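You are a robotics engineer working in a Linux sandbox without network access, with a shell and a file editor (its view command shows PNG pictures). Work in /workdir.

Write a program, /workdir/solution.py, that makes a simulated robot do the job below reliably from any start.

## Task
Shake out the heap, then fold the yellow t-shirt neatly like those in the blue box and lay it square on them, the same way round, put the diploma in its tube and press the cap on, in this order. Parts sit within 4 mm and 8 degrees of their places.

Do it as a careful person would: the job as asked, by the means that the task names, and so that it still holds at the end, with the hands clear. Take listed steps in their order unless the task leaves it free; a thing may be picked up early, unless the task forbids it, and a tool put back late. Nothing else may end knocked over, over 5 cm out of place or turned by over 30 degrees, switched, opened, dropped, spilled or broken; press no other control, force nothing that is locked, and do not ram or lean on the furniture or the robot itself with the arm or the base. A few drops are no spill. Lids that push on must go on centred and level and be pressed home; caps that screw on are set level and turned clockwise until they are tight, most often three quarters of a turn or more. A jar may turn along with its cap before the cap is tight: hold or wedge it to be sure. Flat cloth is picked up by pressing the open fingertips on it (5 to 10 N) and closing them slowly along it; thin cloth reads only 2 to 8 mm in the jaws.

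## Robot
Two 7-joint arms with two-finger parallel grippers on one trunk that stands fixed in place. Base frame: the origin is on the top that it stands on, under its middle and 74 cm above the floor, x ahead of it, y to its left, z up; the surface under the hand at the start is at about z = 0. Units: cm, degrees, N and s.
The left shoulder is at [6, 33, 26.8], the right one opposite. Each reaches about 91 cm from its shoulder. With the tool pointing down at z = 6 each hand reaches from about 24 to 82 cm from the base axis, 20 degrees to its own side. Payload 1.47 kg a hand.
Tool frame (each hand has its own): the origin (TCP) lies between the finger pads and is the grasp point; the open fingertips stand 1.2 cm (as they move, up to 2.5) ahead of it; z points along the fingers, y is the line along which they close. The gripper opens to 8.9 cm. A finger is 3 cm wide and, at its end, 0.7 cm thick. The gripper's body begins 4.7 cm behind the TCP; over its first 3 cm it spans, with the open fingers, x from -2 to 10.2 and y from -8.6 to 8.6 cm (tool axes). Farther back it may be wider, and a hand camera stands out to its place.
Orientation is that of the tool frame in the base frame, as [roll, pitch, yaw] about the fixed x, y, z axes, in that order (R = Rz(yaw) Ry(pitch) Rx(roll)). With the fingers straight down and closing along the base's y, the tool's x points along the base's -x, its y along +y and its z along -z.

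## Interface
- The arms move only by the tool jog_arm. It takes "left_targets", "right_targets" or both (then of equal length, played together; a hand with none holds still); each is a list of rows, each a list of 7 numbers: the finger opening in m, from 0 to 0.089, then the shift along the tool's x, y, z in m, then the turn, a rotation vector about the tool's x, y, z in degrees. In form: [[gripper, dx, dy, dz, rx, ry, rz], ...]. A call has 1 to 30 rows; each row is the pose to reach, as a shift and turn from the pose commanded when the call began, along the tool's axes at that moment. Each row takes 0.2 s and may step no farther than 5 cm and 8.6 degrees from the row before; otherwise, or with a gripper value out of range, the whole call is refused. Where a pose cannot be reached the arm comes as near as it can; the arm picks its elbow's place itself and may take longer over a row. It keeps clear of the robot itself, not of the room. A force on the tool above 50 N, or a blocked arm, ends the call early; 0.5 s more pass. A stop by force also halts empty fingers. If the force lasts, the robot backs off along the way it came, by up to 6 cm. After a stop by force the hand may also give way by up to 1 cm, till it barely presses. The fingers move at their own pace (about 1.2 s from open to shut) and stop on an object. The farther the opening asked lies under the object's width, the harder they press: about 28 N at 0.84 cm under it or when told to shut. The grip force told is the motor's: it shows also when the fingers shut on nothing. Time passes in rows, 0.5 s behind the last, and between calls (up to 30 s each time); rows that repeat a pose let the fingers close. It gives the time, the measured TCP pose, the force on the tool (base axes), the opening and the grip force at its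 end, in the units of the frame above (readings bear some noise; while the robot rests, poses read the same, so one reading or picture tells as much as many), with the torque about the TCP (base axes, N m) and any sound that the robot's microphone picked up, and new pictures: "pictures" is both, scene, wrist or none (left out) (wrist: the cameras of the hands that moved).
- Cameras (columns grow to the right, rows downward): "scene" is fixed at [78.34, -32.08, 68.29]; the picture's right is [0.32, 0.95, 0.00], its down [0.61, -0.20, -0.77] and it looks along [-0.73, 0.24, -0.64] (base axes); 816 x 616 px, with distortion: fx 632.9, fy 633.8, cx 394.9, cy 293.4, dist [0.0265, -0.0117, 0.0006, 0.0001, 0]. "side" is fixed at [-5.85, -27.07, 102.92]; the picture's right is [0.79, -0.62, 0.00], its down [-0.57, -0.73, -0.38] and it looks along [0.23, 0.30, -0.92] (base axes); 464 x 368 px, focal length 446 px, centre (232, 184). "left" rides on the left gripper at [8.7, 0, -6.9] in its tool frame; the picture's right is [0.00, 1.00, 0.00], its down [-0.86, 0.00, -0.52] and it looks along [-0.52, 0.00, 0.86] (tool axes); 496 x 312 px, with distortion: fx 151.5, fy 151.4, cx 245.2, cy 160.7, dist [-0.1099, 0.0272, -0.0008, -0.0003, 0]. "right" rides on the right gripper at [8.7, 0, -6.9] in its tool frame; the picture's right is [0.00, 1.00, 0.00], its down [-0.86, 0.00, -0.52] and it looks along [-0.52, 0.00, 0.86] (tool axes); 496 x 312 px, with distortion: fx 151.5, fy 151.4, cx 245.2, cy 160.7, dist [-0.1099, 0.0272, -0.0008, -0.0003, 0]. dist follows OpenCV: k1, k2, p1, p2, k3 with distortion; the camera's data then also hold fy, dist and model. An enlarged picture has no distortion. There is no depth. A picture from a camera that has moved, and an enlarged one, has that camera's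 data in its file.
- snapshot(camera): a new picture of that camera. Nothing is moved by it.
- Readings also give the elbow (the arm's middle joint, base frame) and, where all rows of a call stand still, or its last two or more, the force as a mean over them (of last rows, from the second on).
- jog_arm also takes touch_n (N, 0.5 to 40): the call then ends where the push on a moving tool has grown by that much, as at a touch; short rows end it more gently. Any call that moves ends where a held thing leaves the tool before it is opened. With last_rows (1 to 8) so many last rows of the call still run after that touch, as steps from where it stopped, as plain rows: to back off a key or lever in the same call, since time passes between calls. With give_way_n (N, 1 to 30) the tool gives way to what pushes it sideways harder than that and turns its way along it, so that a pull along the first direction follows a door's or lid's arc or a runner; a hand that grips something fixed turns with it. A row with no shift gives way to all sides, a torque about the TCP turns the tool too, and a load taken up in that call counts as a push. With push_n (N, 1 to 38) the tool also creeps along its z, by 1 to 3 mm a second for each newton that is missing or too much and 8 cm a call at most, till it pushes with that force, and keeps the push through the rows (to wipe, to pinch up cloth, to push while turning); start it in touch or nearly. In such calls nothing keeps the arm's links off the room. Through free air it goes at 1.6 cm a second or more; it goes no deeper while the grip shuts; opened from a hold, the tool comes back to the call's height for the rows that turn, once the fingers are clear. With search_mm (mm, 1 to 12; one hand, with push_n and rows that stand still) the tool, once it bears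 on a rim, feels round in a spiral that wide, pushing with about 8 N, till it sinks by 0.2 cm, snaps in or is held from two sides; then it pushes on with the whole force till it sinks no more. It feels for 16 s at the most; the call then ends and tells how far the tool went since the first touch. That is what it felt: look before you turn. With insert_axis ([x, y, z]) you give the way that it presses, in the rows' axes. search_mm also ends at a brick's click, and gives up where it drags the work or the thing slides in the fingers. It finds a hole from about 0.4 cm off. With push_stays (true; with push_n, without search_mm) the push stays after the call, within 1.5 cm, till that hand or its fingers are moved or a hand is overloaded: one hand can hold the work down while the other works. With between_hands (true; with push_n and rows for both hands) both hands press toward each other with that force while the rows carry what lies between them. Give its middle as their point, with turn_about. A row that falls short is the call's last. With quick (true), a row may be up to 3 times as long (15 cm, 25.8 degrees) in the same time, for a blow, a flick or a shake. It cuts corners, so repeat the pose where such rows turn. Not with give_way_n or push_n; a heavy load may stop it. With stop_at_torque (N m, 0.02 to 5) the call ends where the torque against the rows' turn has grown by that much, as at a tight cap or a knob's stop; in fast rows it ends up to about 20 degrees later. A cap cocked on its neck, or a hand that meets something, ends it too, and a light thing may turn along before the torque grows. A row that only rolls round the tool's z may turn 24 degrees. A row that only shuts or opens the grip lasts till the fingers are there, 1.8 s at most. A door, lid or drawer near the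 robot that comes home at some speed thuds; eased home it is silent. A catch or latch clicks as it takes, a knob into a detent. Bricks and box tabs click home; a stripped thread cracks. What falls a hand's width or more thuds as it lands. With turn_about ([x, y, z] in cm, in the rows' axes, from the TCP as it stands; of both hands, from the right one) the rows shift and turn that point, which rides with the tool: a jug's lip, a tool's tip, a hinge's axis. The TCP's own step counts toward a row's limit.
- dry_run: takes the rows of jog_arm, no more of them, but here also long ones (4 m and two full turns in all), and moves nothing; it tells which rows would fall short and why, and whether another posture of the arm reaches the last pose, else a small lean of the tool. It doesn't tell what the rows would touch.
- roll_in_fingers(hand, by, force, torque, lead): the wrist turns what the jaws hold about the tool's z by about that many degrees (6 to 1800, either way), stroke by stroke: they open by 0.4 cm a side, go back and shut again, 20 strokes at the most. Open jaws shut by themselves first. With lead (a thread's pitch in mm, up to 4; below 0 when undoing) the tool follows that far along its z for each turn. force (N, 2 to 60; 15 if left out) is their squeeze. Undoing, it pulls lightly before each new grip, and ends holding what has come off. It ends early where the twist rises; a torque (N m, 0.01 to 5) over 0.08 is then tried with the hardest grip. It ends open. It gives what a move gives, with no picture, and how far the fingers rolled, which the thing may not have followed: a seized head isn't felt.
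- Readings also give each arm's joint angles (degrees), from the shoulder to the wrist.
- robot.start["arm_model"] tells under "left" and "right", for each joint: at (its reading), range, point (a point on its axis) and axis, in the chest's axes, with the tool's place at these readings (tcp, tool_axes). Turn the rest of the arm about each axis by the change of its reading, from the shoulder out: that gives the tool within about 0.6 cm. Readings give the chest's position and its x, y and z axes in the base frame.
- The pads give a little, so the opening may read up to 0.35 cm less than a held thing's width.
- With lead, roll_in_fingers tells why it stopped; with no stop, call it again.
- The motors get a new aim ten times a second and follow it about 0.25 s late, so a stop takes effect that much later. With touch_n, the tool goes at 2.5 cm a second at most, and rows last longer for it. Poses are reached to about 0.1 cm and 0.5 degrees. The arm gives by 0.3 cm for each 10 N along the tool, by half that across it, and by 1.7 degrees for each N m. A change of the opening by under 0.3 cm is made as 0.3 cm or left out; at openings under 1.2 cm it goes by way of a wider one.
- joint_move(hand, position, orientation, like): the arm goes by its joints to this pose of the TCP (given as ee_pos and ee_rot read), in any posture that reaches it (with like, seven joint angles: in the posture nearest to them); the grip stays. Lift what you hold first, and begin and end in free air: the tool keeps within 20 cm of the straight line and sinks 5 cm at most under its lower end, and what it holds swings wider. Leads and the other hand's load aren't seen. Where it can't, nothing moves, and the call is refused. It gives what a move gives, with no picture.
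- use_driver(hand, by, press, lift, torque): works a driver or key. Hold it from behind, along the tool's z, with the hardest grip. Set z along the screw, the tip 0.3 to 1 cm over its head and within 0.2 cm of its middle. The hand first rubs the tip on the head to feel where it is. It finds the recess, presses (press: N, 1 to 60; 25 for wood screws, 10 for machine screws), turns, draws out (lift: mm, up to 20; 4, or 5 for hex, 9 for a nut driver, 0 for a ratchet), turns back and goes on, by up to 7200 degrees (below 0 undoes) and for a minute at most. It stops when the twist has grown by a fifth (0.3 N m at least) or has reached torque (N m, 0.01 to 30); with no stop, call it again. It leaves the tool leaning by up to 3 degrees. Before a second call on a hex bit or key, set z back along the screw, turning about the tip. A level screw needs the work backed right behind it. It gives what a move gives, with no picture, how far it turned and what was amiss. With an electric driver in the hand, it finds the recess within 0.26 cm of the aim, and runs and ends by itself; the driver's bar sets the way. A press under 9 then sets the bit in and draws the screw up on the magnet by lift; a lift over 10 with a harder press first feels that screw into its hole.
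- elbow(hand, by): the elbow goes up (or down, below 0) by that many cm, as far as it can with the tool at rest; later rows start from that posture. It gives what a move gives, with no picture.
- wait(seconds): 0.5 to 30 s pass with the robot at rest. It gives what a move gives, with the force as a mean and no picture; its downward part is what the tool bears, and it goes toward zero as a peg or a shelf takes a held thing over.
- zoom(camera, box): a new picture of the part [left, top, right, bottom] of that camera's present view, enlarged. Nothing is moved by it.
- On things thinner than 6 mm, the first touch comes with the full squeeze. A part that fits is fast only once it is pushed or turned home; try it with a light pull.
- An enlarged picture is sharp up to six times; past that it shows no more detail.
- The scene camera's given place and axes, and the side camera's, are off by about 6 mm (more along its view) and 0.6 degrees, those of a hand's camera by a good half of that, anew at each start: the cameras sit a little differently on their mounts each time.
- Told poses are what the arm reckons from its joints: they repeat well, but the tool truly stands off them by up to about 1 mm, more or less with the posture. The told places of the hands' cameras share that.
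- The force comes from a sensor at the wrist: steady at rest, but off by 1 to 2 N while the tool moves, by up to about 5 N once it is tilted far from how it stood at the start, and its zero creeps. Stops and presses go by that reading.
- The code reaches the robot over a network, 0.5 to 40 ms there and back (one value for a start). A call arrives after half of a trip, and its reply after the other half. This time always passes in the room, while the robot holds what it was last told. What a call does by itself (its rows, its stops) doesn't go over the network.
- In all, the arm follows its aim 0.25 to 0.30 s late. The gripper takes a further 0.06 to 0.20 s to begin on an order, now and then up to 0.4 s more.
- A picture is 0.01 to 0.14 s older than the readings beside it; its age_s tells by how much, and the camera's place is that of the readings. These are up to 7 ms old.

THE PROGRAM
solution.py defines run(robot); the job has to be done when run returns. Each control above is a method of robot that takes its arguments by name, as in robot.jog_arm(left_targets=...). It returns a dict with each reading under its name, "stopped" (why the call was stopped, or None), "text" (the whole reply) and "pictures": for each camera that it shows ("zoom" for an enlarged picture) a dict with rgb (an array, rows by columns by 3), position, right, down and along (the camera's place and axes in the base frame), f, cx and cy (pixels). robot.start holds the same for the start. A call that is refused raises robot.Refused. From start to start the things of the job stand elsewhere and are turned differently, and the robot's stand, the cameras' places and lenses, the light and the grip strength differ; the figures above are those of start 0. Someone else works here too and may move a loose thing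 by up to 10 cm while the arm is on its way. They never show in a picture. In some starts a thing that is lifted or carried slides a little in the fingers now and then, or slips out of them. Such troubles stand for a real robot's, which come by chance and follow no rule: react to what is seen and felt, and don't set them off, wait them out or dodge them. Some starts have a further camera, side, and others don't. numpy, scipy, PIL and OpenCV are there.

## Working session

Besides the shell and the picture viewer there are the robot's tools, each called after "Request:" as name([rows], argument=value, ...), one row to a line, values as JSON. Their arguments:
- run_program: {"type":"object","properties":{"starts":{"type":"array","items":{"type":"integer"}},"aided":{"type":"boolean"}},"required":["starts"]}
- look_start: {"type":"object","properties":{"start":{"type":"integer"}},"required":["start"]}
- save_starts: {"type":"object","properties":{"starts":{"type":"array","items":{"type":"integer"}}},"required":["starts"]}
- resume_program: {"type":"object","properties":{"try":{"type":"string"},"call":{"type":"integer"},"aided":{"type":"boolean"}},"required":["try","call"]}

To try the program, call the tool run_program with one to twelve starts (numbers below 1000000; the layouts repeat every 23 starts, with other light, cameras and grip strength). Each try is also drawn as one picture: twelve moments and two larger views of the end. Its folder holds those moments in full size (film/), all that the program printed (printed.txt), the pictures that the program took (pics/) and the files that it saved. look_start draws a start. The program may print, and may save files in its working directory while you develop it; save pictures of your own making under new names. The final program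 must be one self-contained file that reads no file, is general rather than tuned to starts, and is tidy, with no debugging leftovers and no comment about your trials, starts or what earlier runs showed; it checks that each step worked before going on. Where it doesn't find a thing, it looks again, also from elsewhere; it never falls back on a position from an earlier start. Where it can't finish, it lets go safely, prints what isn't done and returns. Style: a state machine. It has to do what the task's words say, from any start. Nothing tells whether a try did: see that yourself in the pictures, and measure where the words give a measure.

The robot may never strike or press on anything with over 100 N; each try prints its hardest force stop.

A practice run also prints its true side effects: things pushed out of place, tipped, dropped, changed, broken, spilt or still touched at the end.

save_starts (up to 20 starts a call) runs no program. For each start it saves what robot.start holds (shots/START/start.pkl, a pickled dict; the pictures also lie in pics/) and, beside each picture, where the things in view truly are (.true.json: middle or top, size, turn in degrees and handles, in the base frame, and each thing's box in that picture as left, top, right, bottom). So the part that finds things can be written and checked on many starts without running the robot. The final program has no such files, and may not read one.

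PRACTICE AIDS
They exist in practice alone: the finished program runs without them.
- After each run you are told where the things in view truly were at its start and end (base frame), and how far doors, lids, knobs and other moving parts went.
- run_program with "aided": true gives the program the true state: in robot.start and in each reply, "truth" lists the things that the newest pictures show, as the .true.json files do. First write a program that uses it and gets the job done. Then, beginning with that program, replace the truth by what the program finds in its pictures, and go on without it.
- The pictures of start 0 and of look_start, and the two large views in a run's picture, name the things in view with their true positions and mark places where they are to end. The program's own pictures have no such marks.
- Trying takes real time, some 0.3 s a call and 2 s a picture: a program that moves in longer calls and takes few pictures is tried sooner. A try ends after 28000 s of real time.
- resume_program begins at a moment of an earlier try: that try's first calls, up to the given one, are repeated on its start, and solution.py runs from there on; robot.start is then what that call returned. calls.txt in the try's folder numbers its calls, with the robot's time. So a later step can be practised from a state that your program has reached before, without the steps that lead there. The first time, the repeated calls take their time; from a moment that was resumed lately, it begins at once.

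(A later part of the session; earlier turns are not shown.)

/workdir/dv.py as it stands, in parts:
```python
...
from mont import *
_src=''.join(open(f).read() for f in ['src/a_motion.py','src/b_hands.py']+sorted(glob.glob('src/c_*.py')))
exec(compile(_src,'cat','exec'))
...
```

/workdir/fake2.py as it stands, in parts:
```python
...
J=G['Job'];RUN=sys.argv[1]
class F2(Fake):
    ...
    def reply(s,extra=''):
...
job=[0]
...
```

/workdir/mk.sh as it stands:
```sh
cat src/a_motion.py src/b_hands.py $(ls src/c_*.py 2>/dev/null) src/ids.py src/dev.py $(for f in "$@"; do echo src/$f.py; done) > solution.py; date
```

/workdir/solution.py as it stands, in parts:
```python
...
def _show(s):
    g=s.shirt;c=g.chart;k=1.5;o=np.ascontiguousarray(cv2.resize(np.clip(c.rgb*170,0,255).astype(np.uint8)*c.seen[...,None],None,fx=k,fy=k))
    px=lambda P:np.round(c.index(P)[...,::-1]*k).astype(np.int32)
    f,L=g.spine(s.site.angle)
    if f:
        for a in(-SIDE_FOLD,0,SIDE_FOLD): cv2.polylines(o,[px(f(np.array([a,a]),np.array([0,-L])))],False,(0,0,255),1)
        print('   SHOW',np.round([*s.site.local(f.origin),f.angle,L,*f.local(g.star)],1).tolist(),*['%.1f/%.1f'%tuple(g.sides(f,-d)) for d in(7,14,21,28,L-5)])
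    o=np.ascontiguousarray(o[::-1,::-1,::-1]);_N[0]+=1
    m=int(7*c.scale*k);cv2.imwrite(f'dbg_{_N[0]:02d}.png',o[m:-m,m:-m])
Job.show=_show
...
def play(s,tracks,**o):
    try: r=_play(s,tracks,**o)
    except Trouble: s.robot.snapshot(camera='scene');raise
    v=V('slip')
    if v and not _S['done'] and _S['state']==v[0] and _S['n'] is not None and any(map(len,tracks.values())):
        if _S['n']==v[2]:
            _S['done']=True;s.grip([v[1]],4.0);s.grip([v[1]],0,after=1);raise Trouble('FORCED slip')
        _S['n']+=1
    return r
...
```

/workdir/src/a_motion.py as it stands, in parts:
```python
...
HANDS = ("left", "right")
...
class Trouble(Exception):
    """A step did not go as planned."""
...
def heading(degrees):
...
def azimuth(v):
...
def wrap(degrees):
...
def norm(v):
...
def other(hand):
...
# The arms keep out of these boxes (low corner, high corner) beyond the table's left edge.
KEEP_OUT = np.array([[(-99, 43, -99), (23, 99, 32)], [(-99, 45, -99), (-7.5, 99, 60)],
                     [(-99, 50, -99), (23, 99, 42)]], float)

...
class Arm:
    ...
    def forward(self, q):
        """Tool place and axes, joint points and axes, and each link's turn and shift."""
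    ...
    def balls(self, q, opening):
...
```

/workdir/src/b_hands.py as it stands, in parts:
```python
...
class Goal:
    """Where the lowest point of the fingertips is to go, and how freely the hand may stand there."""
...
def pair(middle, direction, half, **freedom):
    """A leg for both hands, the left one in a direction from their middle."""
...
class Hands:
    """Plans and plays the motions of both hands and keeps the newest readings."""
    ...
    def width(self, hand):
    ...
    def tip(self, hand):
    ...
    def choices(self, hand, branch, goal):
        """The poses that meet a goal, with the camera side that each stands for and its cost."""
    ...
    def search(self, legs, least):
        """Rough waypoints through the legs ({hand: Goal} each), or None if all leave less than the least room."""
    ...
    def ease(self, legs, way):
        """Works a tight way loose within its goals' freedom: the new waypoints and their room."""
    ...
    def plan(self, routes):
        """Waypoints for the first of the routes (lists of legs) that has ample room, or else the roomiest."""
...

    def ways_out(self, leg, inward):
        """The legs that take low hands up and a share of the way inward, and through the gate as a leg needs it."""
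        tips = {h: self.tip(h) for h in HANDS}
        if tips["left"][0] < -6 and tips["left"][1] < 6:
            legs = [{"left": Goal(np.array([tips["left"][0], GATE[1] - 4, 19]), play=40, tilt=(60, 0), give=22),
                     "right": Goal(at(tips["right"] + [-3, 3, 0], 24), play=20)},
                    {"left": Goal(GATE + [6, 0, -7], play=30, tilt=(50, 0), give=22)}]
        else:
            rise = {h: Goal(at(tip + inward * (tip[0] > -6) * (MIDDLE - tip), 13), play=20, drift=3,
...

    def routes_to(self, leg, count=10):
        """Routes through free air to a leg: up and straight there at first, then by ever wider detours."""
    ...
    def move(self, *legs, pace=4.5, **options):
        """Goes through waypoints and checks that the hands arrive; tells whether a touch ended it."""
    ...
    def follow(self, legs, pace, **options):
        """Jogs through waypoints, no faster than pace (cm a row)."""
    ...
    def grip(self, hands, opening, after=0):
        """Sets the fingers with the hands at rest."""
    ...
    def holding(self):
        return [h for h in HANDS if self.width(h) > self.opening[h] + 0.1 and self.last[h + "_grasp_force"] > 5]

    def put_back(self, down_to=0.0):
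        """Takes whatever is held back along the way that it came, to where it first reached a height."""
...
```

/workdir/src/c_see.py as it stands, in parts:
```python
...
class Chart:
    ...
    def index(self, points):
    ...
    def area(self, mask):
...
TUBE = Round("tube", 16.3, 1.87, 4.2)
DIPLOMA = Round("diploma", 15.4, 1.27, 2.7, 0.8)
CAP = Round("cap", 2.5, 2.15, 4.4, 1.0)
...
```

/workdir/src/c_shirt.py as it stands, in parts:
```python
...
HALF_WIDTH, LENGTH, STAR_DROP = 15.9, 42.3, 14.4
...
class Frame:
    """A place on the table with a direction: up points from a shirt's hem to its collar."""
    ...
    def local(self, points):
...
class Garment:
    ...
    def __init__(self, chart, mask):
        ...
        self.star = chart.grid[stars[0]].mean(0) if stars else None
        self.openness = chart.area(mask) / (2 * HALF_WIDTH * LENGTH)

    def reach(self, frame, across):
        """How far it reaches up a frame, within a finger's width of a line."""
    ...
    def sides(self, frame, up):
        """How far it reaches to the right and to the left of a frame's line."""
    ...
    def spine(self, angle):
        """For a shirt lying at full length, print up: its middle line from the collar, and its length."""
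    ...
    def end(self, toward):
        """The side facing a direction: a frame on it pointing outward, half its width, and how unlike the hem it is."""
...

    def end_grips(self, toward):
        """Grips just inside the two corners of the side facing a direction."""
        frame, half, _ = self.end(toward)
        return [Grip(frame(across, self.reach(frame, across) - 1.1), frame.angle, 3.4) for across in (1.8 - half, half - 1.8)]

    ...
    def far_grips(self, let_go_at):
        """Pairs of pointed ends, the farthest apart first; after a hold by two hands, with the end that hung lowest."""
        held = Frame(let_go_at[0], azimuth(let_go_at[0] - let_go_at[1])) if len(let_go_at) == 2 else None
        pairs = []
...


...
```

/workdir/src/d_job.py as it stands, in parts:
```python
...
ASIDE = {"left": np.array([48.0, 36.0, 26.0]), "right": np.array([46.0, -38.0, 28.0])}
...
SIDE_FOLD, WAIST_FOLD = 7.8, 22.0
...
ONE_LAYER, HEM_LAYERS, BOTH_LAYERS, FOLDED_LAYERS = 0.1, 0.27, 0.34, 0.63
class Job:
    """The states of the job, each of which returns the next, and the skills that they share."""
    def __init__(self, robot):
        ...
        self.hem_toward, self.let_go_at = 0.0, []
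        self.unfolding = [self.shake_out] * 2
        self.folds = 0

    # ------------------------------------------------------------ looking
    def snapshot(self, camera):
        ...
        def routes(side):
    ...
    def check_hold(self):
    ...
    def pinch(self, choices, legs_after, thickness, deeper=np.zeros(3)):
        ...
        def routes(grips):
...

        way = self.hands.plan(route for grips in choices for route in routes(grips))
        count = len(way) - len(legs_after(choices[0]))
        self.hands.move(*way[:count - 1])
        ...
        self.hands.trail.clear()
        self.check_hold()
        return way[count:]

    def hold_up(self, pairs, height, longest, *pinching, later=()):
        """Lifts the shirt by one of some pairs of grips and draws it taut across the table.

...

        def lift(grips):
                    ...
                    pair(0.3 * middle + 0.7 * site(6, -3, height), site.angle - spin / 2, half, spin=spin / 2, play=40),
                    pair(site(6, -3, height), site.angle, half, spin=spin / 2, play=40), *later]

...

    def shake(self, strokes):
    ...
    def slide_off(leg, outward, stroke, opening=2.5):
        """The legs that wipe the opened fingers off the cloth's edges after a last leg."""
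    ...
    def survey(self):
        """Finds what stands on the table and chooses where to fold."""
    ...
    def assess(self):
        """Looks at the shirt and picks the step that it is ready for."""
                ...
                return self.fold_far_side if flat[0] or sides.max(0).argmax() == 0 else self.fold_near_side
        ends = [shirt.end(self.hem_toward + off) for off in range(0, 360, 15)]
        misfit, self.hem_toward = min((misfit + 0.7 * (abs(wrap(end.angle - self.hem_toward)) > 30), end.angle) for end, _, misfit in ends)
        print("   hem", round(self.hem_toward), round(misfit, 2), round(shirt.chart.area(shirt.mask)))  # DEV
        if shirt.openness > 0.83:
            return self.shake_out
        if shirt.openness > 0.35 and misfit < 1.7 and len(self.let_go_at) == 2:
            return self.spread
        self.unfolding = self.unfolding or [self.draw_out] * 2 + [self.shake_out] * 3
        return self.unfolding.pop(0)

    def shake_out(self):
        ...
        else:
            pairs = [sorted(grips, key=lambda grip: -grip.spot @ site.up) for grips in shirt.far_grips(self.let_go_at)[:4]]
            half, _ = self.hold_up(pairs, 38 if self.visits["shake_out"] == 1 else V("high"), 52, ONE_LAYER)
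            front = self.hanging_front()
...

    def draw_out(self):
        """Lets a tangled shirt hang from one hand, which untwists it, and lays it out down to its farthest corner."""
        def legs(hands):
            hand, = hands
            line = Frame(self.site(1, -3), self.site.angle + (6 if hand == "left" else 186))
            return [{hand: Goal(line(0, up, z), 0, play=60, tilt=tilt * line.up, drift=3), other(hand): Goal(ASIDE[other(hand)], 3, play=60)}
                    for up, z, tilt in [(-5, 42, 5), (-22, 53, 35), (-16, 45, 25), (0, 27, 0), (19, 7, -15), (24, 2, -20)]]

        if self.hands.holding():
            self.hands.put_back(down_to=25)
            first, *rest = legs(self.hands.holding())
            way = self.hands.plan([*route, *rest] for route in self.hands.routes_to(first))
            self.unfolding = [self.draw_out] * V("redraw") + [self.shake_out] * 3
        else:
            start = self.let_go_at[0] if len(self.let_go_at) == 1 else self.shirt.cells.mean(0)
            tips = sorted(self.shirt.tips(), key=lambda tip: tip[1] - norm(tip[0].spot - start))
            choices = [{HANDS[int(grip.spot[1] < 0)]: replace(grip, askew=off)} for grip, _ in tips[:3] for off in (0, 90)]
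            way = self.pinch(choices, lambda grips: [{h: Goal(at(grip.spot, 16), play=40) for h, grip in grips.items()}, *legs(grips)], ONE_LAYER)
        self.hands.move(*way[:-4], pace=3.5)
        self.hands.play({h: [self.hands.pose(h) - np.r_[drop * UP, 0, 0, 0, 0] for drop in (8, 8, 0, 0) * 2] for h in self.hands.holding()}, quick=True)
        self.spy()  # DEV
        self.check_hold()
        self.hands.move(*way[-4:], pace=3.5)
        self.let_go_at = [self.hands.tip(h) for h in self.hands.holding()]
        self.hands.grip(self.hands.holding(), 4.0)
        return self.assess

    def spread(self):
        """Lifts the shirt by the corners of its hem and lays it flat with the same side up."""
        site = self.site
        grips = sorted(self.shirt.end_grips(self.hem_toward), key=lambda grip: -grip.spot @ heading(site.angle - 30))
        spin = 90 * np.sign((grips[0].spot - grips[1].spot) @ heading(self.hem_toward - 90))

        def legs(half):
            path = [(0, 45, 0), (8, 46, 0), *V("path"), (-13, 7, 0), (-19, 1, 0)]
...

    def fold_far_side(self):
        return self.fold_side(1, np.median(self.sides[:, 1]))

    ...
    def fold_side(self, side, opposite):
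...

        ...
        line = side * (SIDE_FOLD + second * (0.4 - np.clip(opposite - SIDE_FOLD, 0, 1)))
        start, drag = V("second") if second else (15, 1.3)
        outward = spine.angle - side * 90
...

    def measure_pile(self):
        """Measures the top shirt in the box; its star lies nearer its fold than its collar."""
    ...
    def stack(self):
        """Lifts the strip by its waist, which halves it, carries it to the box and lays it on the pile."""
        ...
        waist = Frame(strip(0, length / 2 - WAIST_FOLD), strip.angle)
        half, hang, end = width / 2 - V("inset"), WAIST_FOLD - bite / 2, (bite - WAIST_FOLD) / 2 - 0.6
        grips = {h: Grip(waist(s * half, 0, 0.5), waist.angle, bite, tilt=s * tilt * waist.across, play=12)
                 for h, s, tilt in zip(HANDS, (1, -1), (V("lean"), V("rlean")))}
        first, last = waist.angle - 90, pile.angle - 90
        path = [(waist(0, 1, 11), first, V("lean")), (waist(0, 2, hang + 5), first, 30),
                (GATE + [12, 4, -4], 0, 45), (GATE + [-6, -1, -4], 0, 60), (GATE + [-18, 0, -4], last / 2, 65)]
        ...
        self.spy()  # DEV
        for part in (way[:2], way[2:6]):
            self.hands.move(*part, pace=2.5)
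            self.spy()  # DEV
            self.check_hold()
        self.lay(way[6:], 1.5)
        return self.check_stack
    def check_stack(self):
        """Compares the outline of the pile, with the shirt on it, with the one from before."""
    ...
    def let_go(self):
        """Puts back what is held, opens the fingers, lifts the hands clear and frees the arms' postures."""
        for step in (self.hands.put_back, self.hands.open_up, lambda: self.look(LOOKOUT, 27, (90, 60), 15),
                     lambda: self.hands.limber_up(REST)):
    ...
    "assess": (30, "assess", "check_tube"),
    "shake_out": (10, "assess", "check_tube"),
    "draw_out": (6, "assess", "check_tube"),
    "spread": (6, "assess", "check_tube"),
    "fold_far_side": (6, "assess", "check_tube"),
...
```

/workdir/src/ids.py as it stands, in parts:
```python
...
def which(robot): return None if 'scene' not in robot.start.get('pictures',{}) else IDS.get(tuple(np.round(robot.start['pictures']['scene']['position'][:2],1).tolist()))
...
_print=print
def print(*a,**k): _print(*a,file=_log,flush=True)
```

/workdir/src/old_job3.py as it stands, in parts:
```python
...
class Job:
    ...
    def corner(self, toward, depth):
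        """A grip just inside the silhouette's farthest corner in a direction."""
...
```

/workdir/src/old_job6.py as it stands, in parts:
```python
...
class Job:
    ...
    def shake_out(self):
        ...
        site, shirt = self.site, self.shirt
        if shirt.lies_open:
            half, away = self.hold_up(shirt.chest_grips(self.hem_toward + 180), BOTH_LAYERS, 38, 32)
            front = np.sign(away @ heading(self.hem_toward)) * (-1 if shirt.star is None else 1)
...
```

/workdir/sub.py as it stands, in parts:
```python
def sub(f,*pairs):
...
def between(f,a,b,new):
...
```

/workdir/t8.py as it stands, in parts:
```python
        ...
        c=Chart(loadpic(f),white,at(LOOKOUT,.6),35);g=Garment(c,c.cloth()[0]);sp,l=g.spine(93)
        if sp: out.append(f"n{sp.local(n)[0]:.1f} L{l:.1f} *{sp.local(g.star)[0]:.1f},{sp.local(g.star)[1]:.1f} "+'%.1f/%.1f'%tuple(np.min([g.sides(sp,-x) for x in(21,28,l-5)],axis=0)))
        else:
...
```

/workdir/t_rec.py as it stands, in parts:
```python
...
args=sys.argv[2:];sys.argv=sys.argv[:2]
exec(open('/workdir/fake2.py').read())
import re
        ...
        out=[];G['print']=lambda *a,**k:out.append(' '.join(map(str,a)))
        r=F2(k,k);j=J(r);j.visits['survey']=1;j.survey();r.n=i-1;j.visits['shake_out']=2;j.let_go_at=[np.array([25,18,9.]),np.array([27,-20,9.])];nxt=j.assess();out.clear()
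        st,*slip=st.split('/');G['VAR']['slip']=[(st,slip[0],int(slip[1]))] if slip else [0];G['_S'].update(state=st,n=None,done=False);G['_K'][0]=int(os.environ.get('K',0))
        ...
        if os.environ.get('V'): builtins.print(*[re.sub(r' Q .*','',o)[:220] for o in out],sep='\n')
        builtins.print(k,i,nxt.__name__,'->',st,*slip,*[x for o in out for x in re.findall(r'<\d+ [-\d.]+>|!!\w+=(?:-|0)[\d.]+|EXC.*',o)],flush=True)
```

View /workdir/v/a.png

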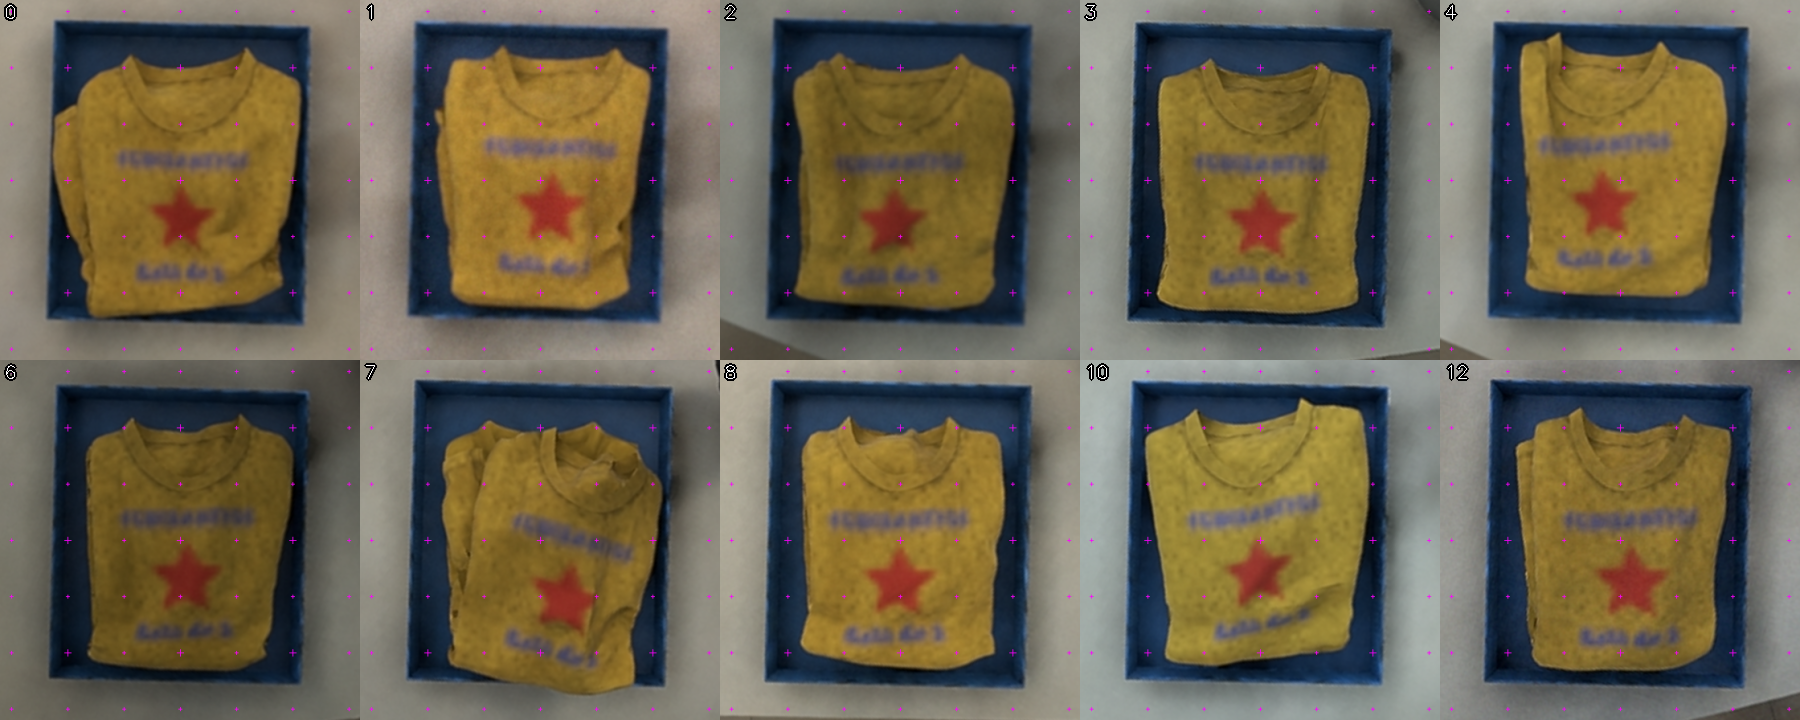

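```bash
cd /workdir && cp src/d_job.py src/old_job7.py && python - <<'F'
from sub import *
sub('src/c_see.py',('15.4, 1.27, 2.7, 0.8)','15.4, 1.27, 2.7, 0.4)'))
sub('src/a_motion.py',('''KEEP_OUT = np.array([[(-99, 43, -99), (23, 99, 32)], [(-99, 45, -99), (-7.5, 99, 60)],
                     [(-99, 50, -99), (23, 99, 42)]], float)''','''KEEP_OUT = np.array([[(-99, 43, -99), (23, 99, 32)], [(-99, 45, -99), (-7.5, 99, 60)],
                     [(-99, 45, -99), (23, 99, 42)], [(-99, 53, -99), (23, 99, 60)]], float)'''))
sub('src/b_hands.py',('''self.width(h) > self.opening[h] + 0.1 and self.last[h + "_grasp_force"] > 5]''','''self.width(h) > self.opening[h] + 0.14]'''))
sub('src/d_job.py',
('''        self.unfolding = [self.shake_out] * 2
        self.folds = 0
''','''        self.folds = self.misses = 0
        self.when_open = itertools.cycle([self.spread, self.shake_out])
'''),
('''        way = self.hands.plan(route for grips in choices for route in routes(grips))
''','''        first, self.misses = self.misses % len(choices), self.misses + 1
        way = self.hands.plan(route for grips in choices[first:] + choices[:first] for route in routes(grips))
'''),
('''        self.check_hold()
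        return way[count:]''','''        self.check_hold()
        self.misses = 0
        return way[count:]'''),
('''*pinching, later=()):''','''*pinching, later=lambda away: []):'''),
('''pair(site(6, -3, height), site.angle, half, spin=spin / 2, play=40), *later]''','''pair(site(6, -3, height), site.angle, half, spin=spin / 2, play=40), *later(heading(site.angle - spin - 90))]'''),
('''        ends = [shirt.end(self.hem_toward + off) for off in range(0, 360, 15)]
        misfit, self.hem_toward = min((misfit + 0.7 * (abs(wrap(end.angle - self.hem_toward)) > 30), end.angle) for end, _, misfit in ends)
''','''        misfit, self.hem_toward = shirt.hem(self.hem_toward)
'''),
('''        if shirt.openness > 0.83:
            return self.shake_out
        if shirt.openness > 0.35 and misfit < 1.7 and len(self.let_go_at) == 2:
            return self.spread
        self.unfolding = self.unfolding or [self.draw_out] * 2 + [self.shake_out] * 3
        return self.unfolding.pop(0)
''','''        if shirt.lies_open and self.visits["shake_out"]:
            return next(self.when_open)
        return self.spread if shirt.openness > 0.35 and misfit < 1.7 and self.let_go_at else self.shake_out
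'''),
('''        if shirt.openness > 0.83:
            half, away''','''        if shirt.lies_open:
            half, away'''),
('V("high")','46'),
('''        start, drag = V("second") if second''','''        start, drag = (13.2, 0.3) if second'''),
('V("inset")','2.3'),('(V("lean"), V("rlean"))','(30, 15)'),('first, V("lean"))','first, 30)'),
('''    "shake_out": (10,''','''    "shake_out": (12,'''),('''    "spread": (6,''','''    "spread": (8,'''),
('''        for step in (self.hands.put_back,''','''        if all(self.hands.tip(h)[0] > 0 and self.hands.tip(h)[2] < 10 and not self.hands.opening[h] for h in HANDS):
            self.hands.trail.clear()
        for step in (self.hands.put_back,'''),
('''"""Puts back what is held, opens the fingers, lifts the hands clear and frees the arms' postures."""''','''"""Puts back what is held, unless it is cloth on the table, opens the fingers and takes the hands clear."""'''),
)
between('src/d_job.py','    def draw_out(self):','    def fold_far_side(self):','''    def draw_out(self):
        """Lets a shirt that has slipped from one hand hang from the other, and lays it out down to its farthest corner."""
        hand, = self.hands.holding()
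        line = Frame(self.site(1, -3), self.site.angle + (6 if hand == "left" else 186))
        first, *rest = [{hand: Goal(line(0, up, z), 0, play=60, tilt=tilt * line.up, drift=3),
                         other(hand): Goal(ASIDE[other(hand)], 3, play=60)}
                        for up, z, tilt in [(-5, 42, 5), (-22, 53, 35), (-16, 45, 25), (0, 27, 0), (19, 7, -15), (24, 2, -20)]]
        self.let_go_at = []
        self.hands.put_back(down_to=25)
        self.hands.move(*self.hands.plan([*route, *rest] for route in self.hands.routes_to(first)), pace=3.5)
        self.hands.grip([hand], 4.0)
        return self.assess

    def spread(self):
        """Lifts the shirt by the corners of its hem and lays it flat, print up."""
        site, shirt = self.site, self.shirt
        face = -1 if shirt.lies_open and shirt.star is None else 1
        pairs = [sorted(shirt.end_grips(self.hem_toward, inset), key=lambda grip: -grip.spot @ heading(site.angle - off))
                 for inset, off in [(1.8, 30), (1.8, -30), (3.5, 30)]]

        def legs(away, half=13.5):
            spin = -90 * face * np.sign(away @ heading(self.hem_toward))
            path = [(0, 45, 0), (8, 46, 0), (22.5, 45, 20), (21, 40.5, 20), (14, 35, 20), (0, 22, 15), (-13, 7, 0), (-19, 1, 0)]
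            lay = [pair(site(0, up, z), site.angle + spin * min(i + 1, 3) / 3, half, spin=spin / 3 * (i < 3),
                        play=40, tilt=-tilt * site.up, drift=3 if i < 2 else 1) for i, (up, z, tilt) in enumerate(path)]
            return lay + self.slide_off(lay[-1], dict.fromkeys(HANDS, site.angle + 180), 1.0)

        half, away = self.hold_up(pairs, 44, 36, HEM_LAYERS, -1.2 * heading(self.hem_toward), later=legs)
        self.shake(1)
        self.lay(self.hands.plan(legs(away, min(half, 14.6) - slack) for slack in (0.4, 1.0)), 2.8)
        self.hem_toward, self.let_go_at, self.folds = site.angle + 180, [], 0
        return self.assess

''')
sub('src/c_shirt.py',
('''        self.openness = chart.area(mask) / (2 * HALF_WIDTH * LENGTH)
''','''        self.openness = chart.area(mask) / (2 * HALF_WIDTH * LENGTH)
        self.lies_open = self.openness > 0.8
'''),
('''    def end_grips(self, toward):''','''    def hem(self, expected):
        """How unlike a hem the likeliest side is, and where it faces; on an open shirt it lies away from the star."""
        doubt = 0.7
        if self.lies_open and self.star is not None:
            expected, doubt = azimuth(self.cells.mean(0) - self.star), 3.0
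        ends = [self.end(expected + off) for off in range(0, 360, 15)]
        return min((misfit + doubt * (abs(wrap(end.angle - expected)) > 30 + 5 * doubt), end.angle) for end, _, misfit in ends)

    def end_grips(self, toward, inset):'''),
('(1.8 - half, half - 1.8)','(inset - half, half - inset)'),
('if len(let_go_at) == 2 else None','if let_go_at else None'))
F
cat sub.py; cat > src/dev2.py <<'F'
VAR={'slip':[0]}
ORDER=[]
_K=[0]
def V(n): return VAR[n][_K[0]%len(VAR[n])]
_N=[0]
def _show(s):
    g=s.shirt;c=g.chart;k=1.5;o=np.ascontiguousarray(cv2.resize(np.clip(c.rgb*170,0,255).astype(np.uint8)*c.seen[...,None],None,fx=k,fy=k))
    px=lambda P:np.round(c.index(P)[...,::-1]*k).astype(np.int32)
    f,L=g.spine(s.site.angle)
    if f:
        for a in(-SIDE_FOLD,0,SIDE_FOLD): cv2.polylines(o,[px(f(np.array([a,a]),np.array([0,-L])))],False,(0,0,255),1)
        print('   SHOW',np.round([*s.site.local(f.origin),f.angle,L,*f.local(g.star)],1).tolist(),*['%.1f/%.1f'%tuple(g.sides(f,-d)) for d in(7,14,21,28,L-5)])
    o=np.ascontiguousarray(o[::-1,::-1,::-1]);_N[0]+=1
    m=int(7*c.scale*k);cv2.imwrite(f'dbg_{_N[0]:02d}.png',o[m:-m,m:-m])
Job.show=_show
def _spy(s):
    s.robot.snapshot(camera='scene');s.robot.snapshot(camera='right')
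Job.spy=_spy
_S={'state':None,'n':None,'done':False}
LIMIT=430
def _keep(job,name):
    print('STATE',name);_S.update(state=name,n=None)
    if name in('shake_out','spread') and job.hands.last['clock']>LIMIT: raise RuntimeError('DEV time limit')
_pinch=Job.pinch
def pinch(s,*a,**k):
    r=_pinch(s,*a,**k);_S['n']=0;return r
Job.pinch=pinch
_play=Hands.play
def play(s,tracks,**o):
    try: r=_play(s,tracks,**o)
    except Trouble: s.robot.snapshot(camera='scene');raise
    v=V('slip')
    if v and not _S['done'] and _S['state']==v[0] and _S['n'] is not None and any(map(len,tracks.values())):
        if _S['n']==v[2]:
            _S['done']=True;s.grip([v[1]],4.0);s.grip([v[1]],0,after=1);raise Trouble('FORCED slip')
        _S['n']+=1
    return r
Hands.play=play
_run=run
def run(robot):
    k=which(robot);_K[0]=ORDER.index(k) if k in ORDER else 0
    print('VAR',k,{n:V(n) for n in VAR})
    try: _run(robot)
    except Exception as e:
        print('EXC',repr(e),[(x.name,x.lineno) for x in traceback.extract_tb(e.__traceback__)][2:]);_print(repr(e)[:150])
F
time sh ft.sh 020 "0 1 2" "3 4"
```

```text
def sub(f,*pairs):
    s=open(f).read()
    for a,b in pairs:
        assert s.count(a)==1,(f,a,s.count(a))
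        s=s.replace(a,b)
    open(f,'w').write(s)
def between(f,a,b,new):
    s=open(f).read();i=s.index(a);j=s.index(b,i+1) if b else len(s)
    open(f,'w').write(s[:i]+new+s[j:])
0 209.7|19 el 6 200:put_cap_onright=-0.1 203:pressright=-0.1
1 206.4|36 el 6 197:put_cap_onright=-0.1 200:pressright=-0.1
2 204.4|48 el 6 195:put_cap_onright=-0.1 198:pressright=-0.1
3 208.6|14 el 6 199:put_cap_onright=-0.1 202:pressright=-0.1
4 207.9|32 el 6 199:put_cap_onright=-0.1 201:pressright=-0.1
real	0m48.472s
user	1m18.044s
sys	0m1.693s
```

```bash
cd /workdir && export OMP_NUM_THREADS=1 OPENBLAS_NUM_THREADS=1; sed -i "s/nxt=j.assess();out.clear()/nxt=j.assess();hem=[o for o in out if 'hem' in o];out.clear()/; s/builtins.print(k,i,nxt.__name__/builtins.print(k,i,*hem,nxt.__name__/" t_rec.py; (time python t_rec.py 020 9:9,11,13,17:spread 7:5:spread 12:11,13,17:spread) > /tmp/a.txt 2>&1 & (time python t_rec.py 019 22:3:spread 24:3,5,6:spread 28:3:spread 31:3:spread 33:3,4:spread) > /tmp/b.txt 2>&1; wait; cat /tmp/a.txt /tmp/b.txt
```

```text
9 9    hem 8 2.38 551 shake_out -> spread <0 2.1> <0 3.0> <0 2.3> <0 2.4>
9 11    hem -212 1.88 615 shake_out -> spread <0 2.2> <0 2.8> <0 2.4> <0 2.0>
9 13    hem 6 0.98 690 spread -> spread <0 1.9> <0 2.5> <0 2.1> <0 2.5>
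9 17    hem 8 1.4 796 spread -> spread <2 1.3> <0 2.9> <0 2.3> <0 2.5>
7 5    hem -246 0.96 1171 spread -> spread <0 2.3> <0 2.5> <0 2.2> <0 1.8>
12 11    hem -195 1.79 572 shake_out -> spread <0 2.0> <0 2.7> <0 2.4> <0 2.3>
12 13    hem -196 2.04 585 shake_out -> spread <0 1.8> <0 3.3> <0 2.2> <2 1.4>
12 17    hem -4 2.17 356 shake_out -> spread <0 2.0> <0 3.3> <0 2.2> <0 2.4>

real	1m13.239s
user	1m11.165s
sys	0m0.975s
22 3    hem -84 1.19 1372 spread -> spread <0 2.0> <0 2.4> <0 2.5> <0 2.2>
24 3    hem -88 1.13 1332 spread -> spread <0 2.1> <0 2.8> <0 1.9> <2 1.5>
24 5    hem -92 0.42 1226 spread -> spread <0 2.1> <0 2.5> <0 2.3> <0 2.3>
24 6    hem -87 1.4 1159 spread -> spread <1 2.1> <0 2.4> <0 2.1> <0 2.3>
28 3    hem -87 0.53 1314 spread -> spread <0 2.2> <0 2.5> <0 2.0> <0 2.3>
31 3    hem -85 0.46 1314 spread -> spread <0 2.1> <0 2.5> <0 2.1> <0 2.6>
33 3    hem -87 0.55 1264 spread -> spread <0 2.2> <0 3.3> <0 2.3> <0 2.6>
33 4    hem -86 0.26 1255 spread -> spread <1 1.7> <0 2.5> <0 2.5> <0 2.6>

real	1m12.820s
user	1m10.137s
sys	0m1.632s
```

```bash
cd /workdir && export OMP_NUM_THREADS=1 OPENBLAS_NUM_THREADS=1; (python t_rec.py 020 9:12,14,16:spread 9:14:shake_out) > /tmp/a.txt 2>&1 & (python t_rec.py 020 12:12,14,20,21:spread 0:1:shake_out/left/2 0:2:spread/right/1 ) > /tmp/b.txt 2>&1; wait; cat /tmp/a.txt /tmp/b.txt; grep -v truth runs/020_start10/log.txt | grep -B3 -A6 "STATE check_stack" | cut -c1-300 | head -20
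```

```text
9 12    hem 3 1.48 1195 spread -> spread <24 1.3> <0 3.3> <0 2.1> <6 1.7>
9 14    hem -85 1.09 1169 spread -> spread <0 2.1> <0 3.3> <0 2.2> <0 2.6>
9 16    hem -86 1.12 1154 spread -> spread <0 2.1> <0 2.6> <0 2.0> <0 2.7>
9 14    hem -85 1.09 1169 spread -> shake_out <0 2.1> <0 3.3> <0 2.0> <0 2.5>
12 12    hem -196 2.04 582 shake_out -> spread <0 1.9> <0 3.3> <0 2.0> <0 2.6>
12 14    hem 83 0.53 1160 spread -> spread <2 1.7> <0 3.3> <0 2.0> <0 2.1>
12 20    hem -266 0.99 1190 spread -> spread <0 1.7> <0 3.3> <0 1.9> <0 2.1>
12 21    hem -4 1.7 608 shake_out -> spread <0 2.0> <0 2.7> <0 2.0> <0 2.5>
0 1    hem 23 2.88 280 shake_out -> shake_out left 2 <0 2.0> <0 2.0> <0 2.1> EXC slip True <0 2.2> <0 3.3>
0 2    hem -177 0.95 730 spread -> spread right 1 <1 2.2> <0 2.9> EXC slip True <0 2.3> <0 2.7>
[528.7|5477] lay l:[-22.5,-20.8,7.7] [26,48,-1] F[-0.7,-1.0,1.6] w0.52 MISS0.9 r:[-34.5,-21.4,6.7] [179,-15,-40] F[0.5,0.7,-0.8] w0.68    Q [77,36,31,106,47,42,92] [72,-50,108,127,10,53,-6]
[529.9|5499] lay l:[-22.5,-20.9,7.7] [26,48,-1] F[-0.2,-1.1,1.3] w3.01 r:[-34.5,-21.4,6.6] [179,-15,-40] F[0.2,0.6,-0.5] w3.01    Q [77,36,31,106,47,42,92] [72,-50,108,127,10,53,-6]
[530.6|5510] lay l:[-22.5,-20.9,7.7] [26,48,-1] F[-0.4,-1.0,1.2] w3.01 MISS5.5 r:[-34.5,-22.4,7.1] [179,-15,-40] F[0.5,0.4,-0.3] w3.01 MISS5.1    Q [77,36,31,106,47,42,92] [73,-50,107,126,10,55,-6]
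STATE check_stack
   refused [{'l': [-22.0, -18.0, 19.0], 'r': [-37.0, -19.0, 24.0]}, {'l': [10.0, -14.0, 26.0]}, {'r': [-37.0, -15.0, 28.0], 'l': [26.0, -14.0, 26.0]}, {'r': [-26.0, -17.0, 30.0], 'l': [44.0, 22.0, 28.0]}]
EXC check_stack: no clear way for the arms
[564.1|5904] open_up l:[-22.5,-20.9,7.7] [26,48,-1] F[-0.3,-1.0,1.0] w5.53 r:[-34.5,-22.4,7.1] [179,-15,-40] F[0.2,0.4,-0.5] w5.47 <35 0.4>   Q [77,36,31,106,47,42,92] [73,-50,107,126,10,55,-6]
[565.4|5913] open_up l:[-22.5,-20.9,12.7] [26,48,-1] F[-0.4,-0.9,0.9] w5.53 r:[-34.5,-22.4,12.1] [179,-16,-39] F[0.0,0.5,-1.0] w5.47    Q [76,30,31,106,46,46,96] [78,-46,100,125,6,61,-7]
   refused [{'l': [-22.0, -18.0, 19.0], 'r': [-37.0, -19.0, 24.0]}, {'l': [10.0, -14.0, 26.0]}, {'r': [4.0, -14.0, 33.0]}, {'r': [9.0, -7.0, 38.0], 'l': [26.0, -15.0, 26.0]}]
while letting go: no clear way for the arms
STATE check_stack
   refused [{'l': [-22.0, -18.0, 19.0], 'r': [-37.0, -19.0, 24.0]}, {'l': [10.0, -14.0, 26.0]}, {'r': [-37.0, -15.0, 28.0], 'l': [26.0, -14.0, 26.0]}, {'r': [-26.0, -17.0, 30.0], 'l': [44.0, 22.0, 28.0]}]
EXC check_stack: no clear way for the arms
[630.6|6091] open_up l:[-22.5,-20.9,12.7] [26,48,-1] F[-0.1,-0.7,1.0] w7.99 r:[-34.5,-22.4,12.1] [179,-15,-40] F[-0.2,0.3,-0.7] w7.99 <35 0.4>   Q [76,30,31,106,46,46,96] [78,-46,100,125,6,61,-7]
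[631.8|6093] open_up l:[-22.5,-20.9,17.8] [26,48,-1] F[-0.3,-1.0,1.3] w7.99 r:[-34.5,-22.4,17.1] [179,-15,-40] F[0.1,0.6,-0.5] w7.99    Q [75,25,32,105,45,51,101] [82,-44,93,122,3,67,-9]
   refused [{'l': [-22.0, -18.0, 19.0], 'r': [-38.0, -19.0, 24.0]}, {'l': [10.0, -14.0, 26.0]}, {'r': [4.0, -14.0, 33.0]}, {'r': [9.0, -7.0, 38.0], 'l': [26.0, -15.0, 26.0]}]
while letting go: no clear way for the arms
STATE check_stack
[640.3|6109] look r:[-34.6,-22.4,17.1] [179,-15,-40] F[0.0,0.6,-0.1] w7.99 <0 1.7>   Q [70,-17,112,121,-24,71,13]
[646.0|6118] look l:[44.0,22.2,27.9] [30,0,0] F[-0.1,-0.6,0.1] w7.99 r:[-24.4,-15.7,30.7] [150,19,-11] F[0.2,0.5,0.4] w8.87    Q [28,-16,-11,121,-3,75,49] [40,69,142,140,-52,86,45]
```

```bash
cd /workdir && cat > t_out.py <<'F'
# way out from behind the robot, from logged postures
import sys,re,glob
args=sys.argv[1:];sys.argv=['x','020']
exec(open('/workdir/fake2.py').read())
for a in args:
    run,k=a.split(':');k=int(k);RUN=run
    L=open(f'/workdir/runs/{run}_start{k}/log.txt').read().split('STATE check_stack')[0].strip().split('\n')
    L=[l for l in L if ' Q ' in l]
    out=[];G['print']=lambda *a,**k:out.append(' '.join(map(str,a)))
    r=F2(k,k);j=J(r);j.visits['survey']=1;j.survey();j.measure_pile();res=[]
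    for l in L[-5:]:
        Q=[json.loads(x) for x in l.split(' Q ')[1].split()]
        if len(Q)<2: continue
        for h,q in zip(G['HANDS'],Q): r.q[h]=np.radians([q]);r.w[h]=3
        B=[r.a[h].balls(r.q[h],3)[0] for h in G['HANDS']];D=np.linalg.norm(B[0][:,None]-B[1],axis=-1)-G['RADII'][:,None]-G['RADII']
        res.append('%.1f%s %s|%s'%(D.min(),np.array(np.unravel_index(D.argmin(),D.shape)),*[G['why'](r.a[h],r.q[h][0],3,j.hands.things) for h in G['HANDS']]))
    j.hands.last=r.reply();j.hands.opening=dict(left=3,right=3);j.hands.side=dict(left=0,right=180);out.clear()
    try: j.check_stack()
    except G['Trouble'] as e: out.append('EXC '+str(e))
    builtins.print(a,np.round([*j.pile.origin[:2],j.pile.angle]),*res,'MISS' in L[-1],*[x for o in out for x in re.findall(r'<\d+ [-\d.]+>|!!\w+=(?:-|0)[\d.]+|EXC.*',o)],sep=' ; ',flush=True)
F
export OMP_NUM_THREADS=1 OPENBLAS_NUM_THREADS=1; python t_out.py 020:10 020:0 020:1 020:2 020:3 > /tmp/a.txt 2>&1 & python t_out.py 020:4 020:6 020:7 020:8 020:12 > /tmp/b.txt 2>&1; wait; cat /tmp/a.txt /tmp/b.txt; grep -v truth runs/020_start10/log.txt | grep -B12 "STATE check_stack" | cut -c1-300 | head -10
```

```text
020:10 ; [-28. -13.  89.] ; 1.7[18  5] | ; -0.8[18  4] | ; -1.2[18  4] | ; -1.2[18  4] | ; -1.1[18  4] | ; True ; EXC no clear way for the arms
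020:0 ; [-24. -11. 117.] ; 5.1[17  9] | ; 7.0[26 28] | ; 7.3[18  0] | ; 6.3[25  0] | ; False ; <0 3.1>
020:1 ; [-24. -13. 114.] ; 8.4[18  0] | ; 6.9[18  0] | ; 6.9[18  0] | ; 4.9[25  0] | ; False ; <0 2.6>
020:2 ; [-25. -17. 112.] ; 6.7[18  0] | ; 5.4[18  0] | ; 5.6[18  0] | ; 2.8[25  0] | ; False ; <0 2.8>
020:3 ; [-24. -18.  83.] ; 4.6[18  9] post=1.9| ; 2.7[18  0] | ; 3.3[18  0] | ; 3.3[18  0] | ; False ; <0 3.2>
020:4 ; [-23. -15. 113.] ; 6.6[18  9] | ; 6.0[18  0] | ; 6.4[18  0] | ; 4.2[25  0] | ; False ; <0 2.6>
020:6 ; [-27. -17.  83.] ; 6.4[18  6] | ; 3.0[18  6] | ; 3.7[18  6] | ; 3.2[18  0] | ; False ; <0 3.3>
020:7 ; [-24. -15.  93.] ; 4.2[18  7] | ; 4.0[18  0] | ; 4.0[18  0] | ; 3.2[18  0] | ; False ; <0 3.2>
020:8 ; [-26. -19.  91.] ; 5.6[18  9] | ; 2.8[18  0] | ; 2.7[18  0] | ; 4.3[18  0] | ; False ; <0 3.3>
020:12 ; [-26. -18.  76.] ; 8.4[28 28] | ; 8.2[25  5] | ; 3.2[18  0] | ; 3.2[18  0] | ; 1.9[18  7] | ; False ; <0 3.2>
STATE stack
[490.4|5064] look r:[-20.0,-16.3,30.6] [150,19,-11] F[0.4,0.2,0.5] w8.87 <0 2.6>   Q [126,-57,13,149,18,66,-19]
[494.0|5069] look r:[24.0,-10.2,40.0] [90,0,-15] F[-0.1,0.1,0.2] w8.87    Q [96,-53,-26,123,-17,91,-16]
[499.9|5082] pinch r:[24.0,-10.1,40.1] [90,0,-15] F[0.2,0.2,0.3] w8.87 <0 2.1>   Q [52,-43,-6,124,6,88,-42]
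[504.7|5097] pinch l:[31.7,-4.3,2.1] [4,13,11] F[-0.3,-0.6,0.6] w7.00 r:[19.8,-3.5,1.3] [176,0,-3] F[0.3,0.2,-0.2] w6.97    Q [35,16,14,132,23,35,34] [75,-4,-11,160,2,22,-114]
[513.6|5223] pinch l:[31.4,-4.7,0.9] [4,13,11] F[-1.1,0.9,8.4] w0.72 MISS1.3 r:[20.0,-3.4,0.6] [176,0,-3] F[0.0,0.2,7.7] w0.72 MISS0.8    Q [35,18,14,132,23,33,34] [75,-2,-11,160,3,20,-115]
[516.4|5287] stack l:[31.8,-2.4,22.9] [-4,30,-2] F[-2.3,-0.8,1.5] w0.65 r:[19.8,-1.6,23.5] [176,-15,1] F[2.0,0.2,-1.3] w0.72    Q [31,14,13,97,16,93,38] [72,-29,3,141,-14,66,-95]
[522.6|5383] stack l:[-22.1,-1.6,26.5] [-4,52,-39] F[0.4,-1.1,0.3] w0.59 r:[-34.1,-1.3,26.3] [190,-8,-4] F[0.8,0.0,-0.4] w0.68    Q [62,15,41,112,47,91,86] [24,-23,109,94,14,81,-59]
[527.8|5463] lay l:[-22.5,-20.7,8.0] [25,48,-1] F[-0.4,-0.6,1.4] w0.52 MISS1.3 r:[-34.3,-21.3,6.6] [179,-16,-40] F[0.7,0.8,-0.5] w0.68    Q [77,36,31,107,47,42,90] [72,-51,108,126,10,54,-6]
[528.7|5477] lay l:[-22.5,-20.8,7.7] [26,48,-1] F[-0.7,-1.0,1.6] w0.52 MISS0.9 r:[-34.5,-21.4,6.7] [179,-15,-40] F[0.5,0.7,-0.8] w0.68    Q [77,36,31,106,47,42,92] [72,-50,108,127,10,53,-6]
```

```bash
cd /workdir && python - <<'F'
from sub import *
sub('src/b_hands.py',('''    def ways_out(self, leg, inward):''','''    def revise(self, legs, way):
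        """The rest of a planned way, adapted to the postures that the arms have truly come to."""
        way, room = self.ease(legs, way)
        fresh = room < 1.5 and self.search(legs, room - 4)
        fresh, found = self.ease(legs, fresh) if fresh else (way, room)
        self.info = f"<0 {room:.1f}><1 {found:.1f}>"  # DEV
        return fresh if found > room else way

    def ways_out(self, leg, inward):'''))
sub('src/d_job.py',('''        for part in (way[:2], way[2:6]):
            self.hands.move(*part, pace=2.5)
            self.spy()  # DEV
            self.check_hold()
        self.lay(way[6:], 1.5)''','''        for count in (2, 4):
            self.hands.move(*way[:count], pace=2.5)
            self.spy()  # DEV
            self.check_hold()
            legs = legs[count:]
            way = self.hands.revise(legs, way[count:])
        self.lay(way, 1.5)'''))
F
sh mk.sh d_job dev2; cat > t_rev.py <<'F'
import sys,re,glob
args=sys.argv[1:];sys.argv=['x','020']
exec(open('/workdir/fake2.py').read())
for a in args:
    run,k=a.split(':');k=int(k);RUN=run
    L=open(f'/workdir/runs/{run}_start{k}/log.txt').read().split('STATE check_stack')[0].split('STATE stack')[-1].strip().split('\n')
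    QS=[[json.loads(x) for x in l.split(' Q ')[1].split()] for l in L if '] stack ' in l]
    out=[];G['print']=lambda *a,**k:out.append(' '.join(map(str,a)))
    r=F2(k,k);j=J(r);j.visits['survey']=1;j.survey();r.n=len(r.shirt)-3
    while j.assess().__name__!='measure_pile': r.n-=2
    j.measure_pile();out.clear()
    rev=j.hands.revise
    def revise(legs,way):
        for h,q in zip(G['HANDS'],QS.pop(0)):
            old=r.q[h];r.q[h]=r.a[h].follow(np.radians([q]),*r.a[h].forward(old)[:2],12)[0];out.append('EXCd'+str(np.degrees(r.q[h]-old)[0,:3].round().astype(int)))
        j.hands.last=r.reply();return rev(legs,way)
    j.hands.revise=revise
    try: j.stack();j.check_stack()
    except G['Trouble'] as e: out.append('EXC '+str(e))
    if os.environ.get('V'): builtins.print(*[re.sub(r' Q .*','',o)[:220] for o in out],sep='\n')
    builtins.print(a,*[x for o in out for x in re.findall(r'<\d+ [-\d.]+>|!!\w+=(?:-|0)[\d.]+|EXC.*|ELBOW',o)],flush=True)
F
export OMP_NUM_THREADS=1 OPENBLAS_NUM_THREADS=1; V=1 python t_rev.py 020:10 > /tmp/a.txt 2>&1 & python t_rev.py 020:3 020:6 020:8 020:12 > /tmp/b.txt 2>&1; wait; cat /tmp/a.txt /tmp/b.txt
```

```text
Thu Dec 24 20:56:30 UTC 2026
[20.5|1] look r:[-20.0,-16.3,30.7] [150,19,-11] F[132,-56,10,149,13,65,-15] w8.90 <0 2.6>  ELBOW
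[23.8|1] look r:[24.0,-10.0,40.2] [90,0,-15] F[102,-55,-28,123,-21,93,-12] w8.90   
[25.1|4] pinch r:[24.0,-10.0,40.2] [90,0,-15] F[62,-44,-11,124,1,88,-37] w8.90 <0 2.0>  ELBOW
[28.8|4] pinch l:[31.4,-4.4,2.3] [2,17,11] F[32,18,16,129,24,39,30] w7.00 r:[20.0,-3.5,1.3] [176,0,-2] F[89,-4,-26,160,-2,21,-111] w7.00   
[31.3|4] pinch l:[31.4,-4.4,2.3] [2,17,11] F[32,18,16,129,24,39,30] w0.70 r:[20.0,-3.5,1.3] [176,0,-2] F[89,-4,-26,160,-2,21,-111] w0.70   
[34.0|4] stack l:[31.5,-2.4,23.2] [-4,30,-2] F[30,13,15,98,16,93,38] w0.70 r:[20.2,-1.5,23.9] [176,-15,1] F[86,-29,-9,140,-21,69,-90] w0.70   
EXCd[ 2  0 -2]
EXCd[-14   0  12]
[40.3|5] stack l:[-22.4,-1.6,26.4] [-6,48,-36] F[63,11,40,112,46,89,85] w0.70 r:[-33.8,-1.4,26.5] [178,-13,-3] F[23,-35,103,87,21,90,-53] w0.70 <0 2.0><1 2.0>  
EXCd[-1  0  1]
EXCd[-2  5  6]
[45.6|5] lay l:[-22.8,-21.6,7.3] [27,57,4] F[70,41,38,108,58,39,76] w0.70 r:[-34.2,-21.4,6.5] [178,-8,-44] F[80,-54,105,134,13,45,-3] w0.70 <0 2.3><1 2.3>  
[46.3|5] lay l:[-22.8,-21.6,7.3] [27,57,4] F[70,41,38,108,58,39,76] w3.00 r:[-34.2,-21.4,6.5] [178,-8,-44] F[80,-54,105,134,13,45,-3] w3.00   
[48.0|5] lay l:[-20.6,-24.3,11.3] [25,48,12] F[72,32,36,110,56,32,80] w3.00 r:[-34.3,-24.9,11.4] [178,-7,-42] F[89,-50,96,132,10,53,-3] w3.00   
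[49.3|9] look r:[-34.2,-24.9,11.4] [178,-7,-42] F[69,-15,119,131,-32,60,30] w3.00 <2 1.4>  ELBOW
[54.8|9] look l:[44.0,22.0,28.0] [30,0,0] F[0,-17,14,121,4,75,43] w3.00 r:[-24.4,-15.7,30.7] [150,19,-11] F[44,72,141,140,-54,89,48] w8.90   !!arms=1.4
   RESULT [0.1, 0.5, 5.1, 18.2, 22.1, 1.5, 1.8, -0.1, -0.6, -3.4]
020:10 <0 2.6> ELBOW <0 2.0> ELBOW EXCd[ 2  0 -2] EXCd[-14   0  12] <0 2.0> <1 2.0> EXCd[-1  0  1] EXCd[-2  5  6] <0 2.3> <1 2.3> <2 1.4> ELBOW
Traceback (most recent call last):
  File "/workdir/t_rev.py", line 10, in <module>
    while j.assess().__name__!='measure_pile': r.n-=2
          ~~~~~~~~^^
  File "solution.py", line 1232, in assess
    shirt = self.shirt = self.see_shirt()
                         ~~~~~~~~~~~~~~^^
  File "solution.py", line 999, in see_shirt
    chart = Chart(self.look(camera, reach, (90, 60), 15), self.white, at(camera, 0.6), reach + 8)
                  ~~~~~~~~~^^^^^^^^^^^^^^^^^^^^^^^^^^^^^
  File "solution.py", line 993, in look
    return self.enlarge(at(camera, z), reach)
           ~~~~~~~~~~~~^^^^^^^^^^^^^^^^^^^^^^
  File "<string>", line 34, in enlarge
IndexError: list index out of range
```

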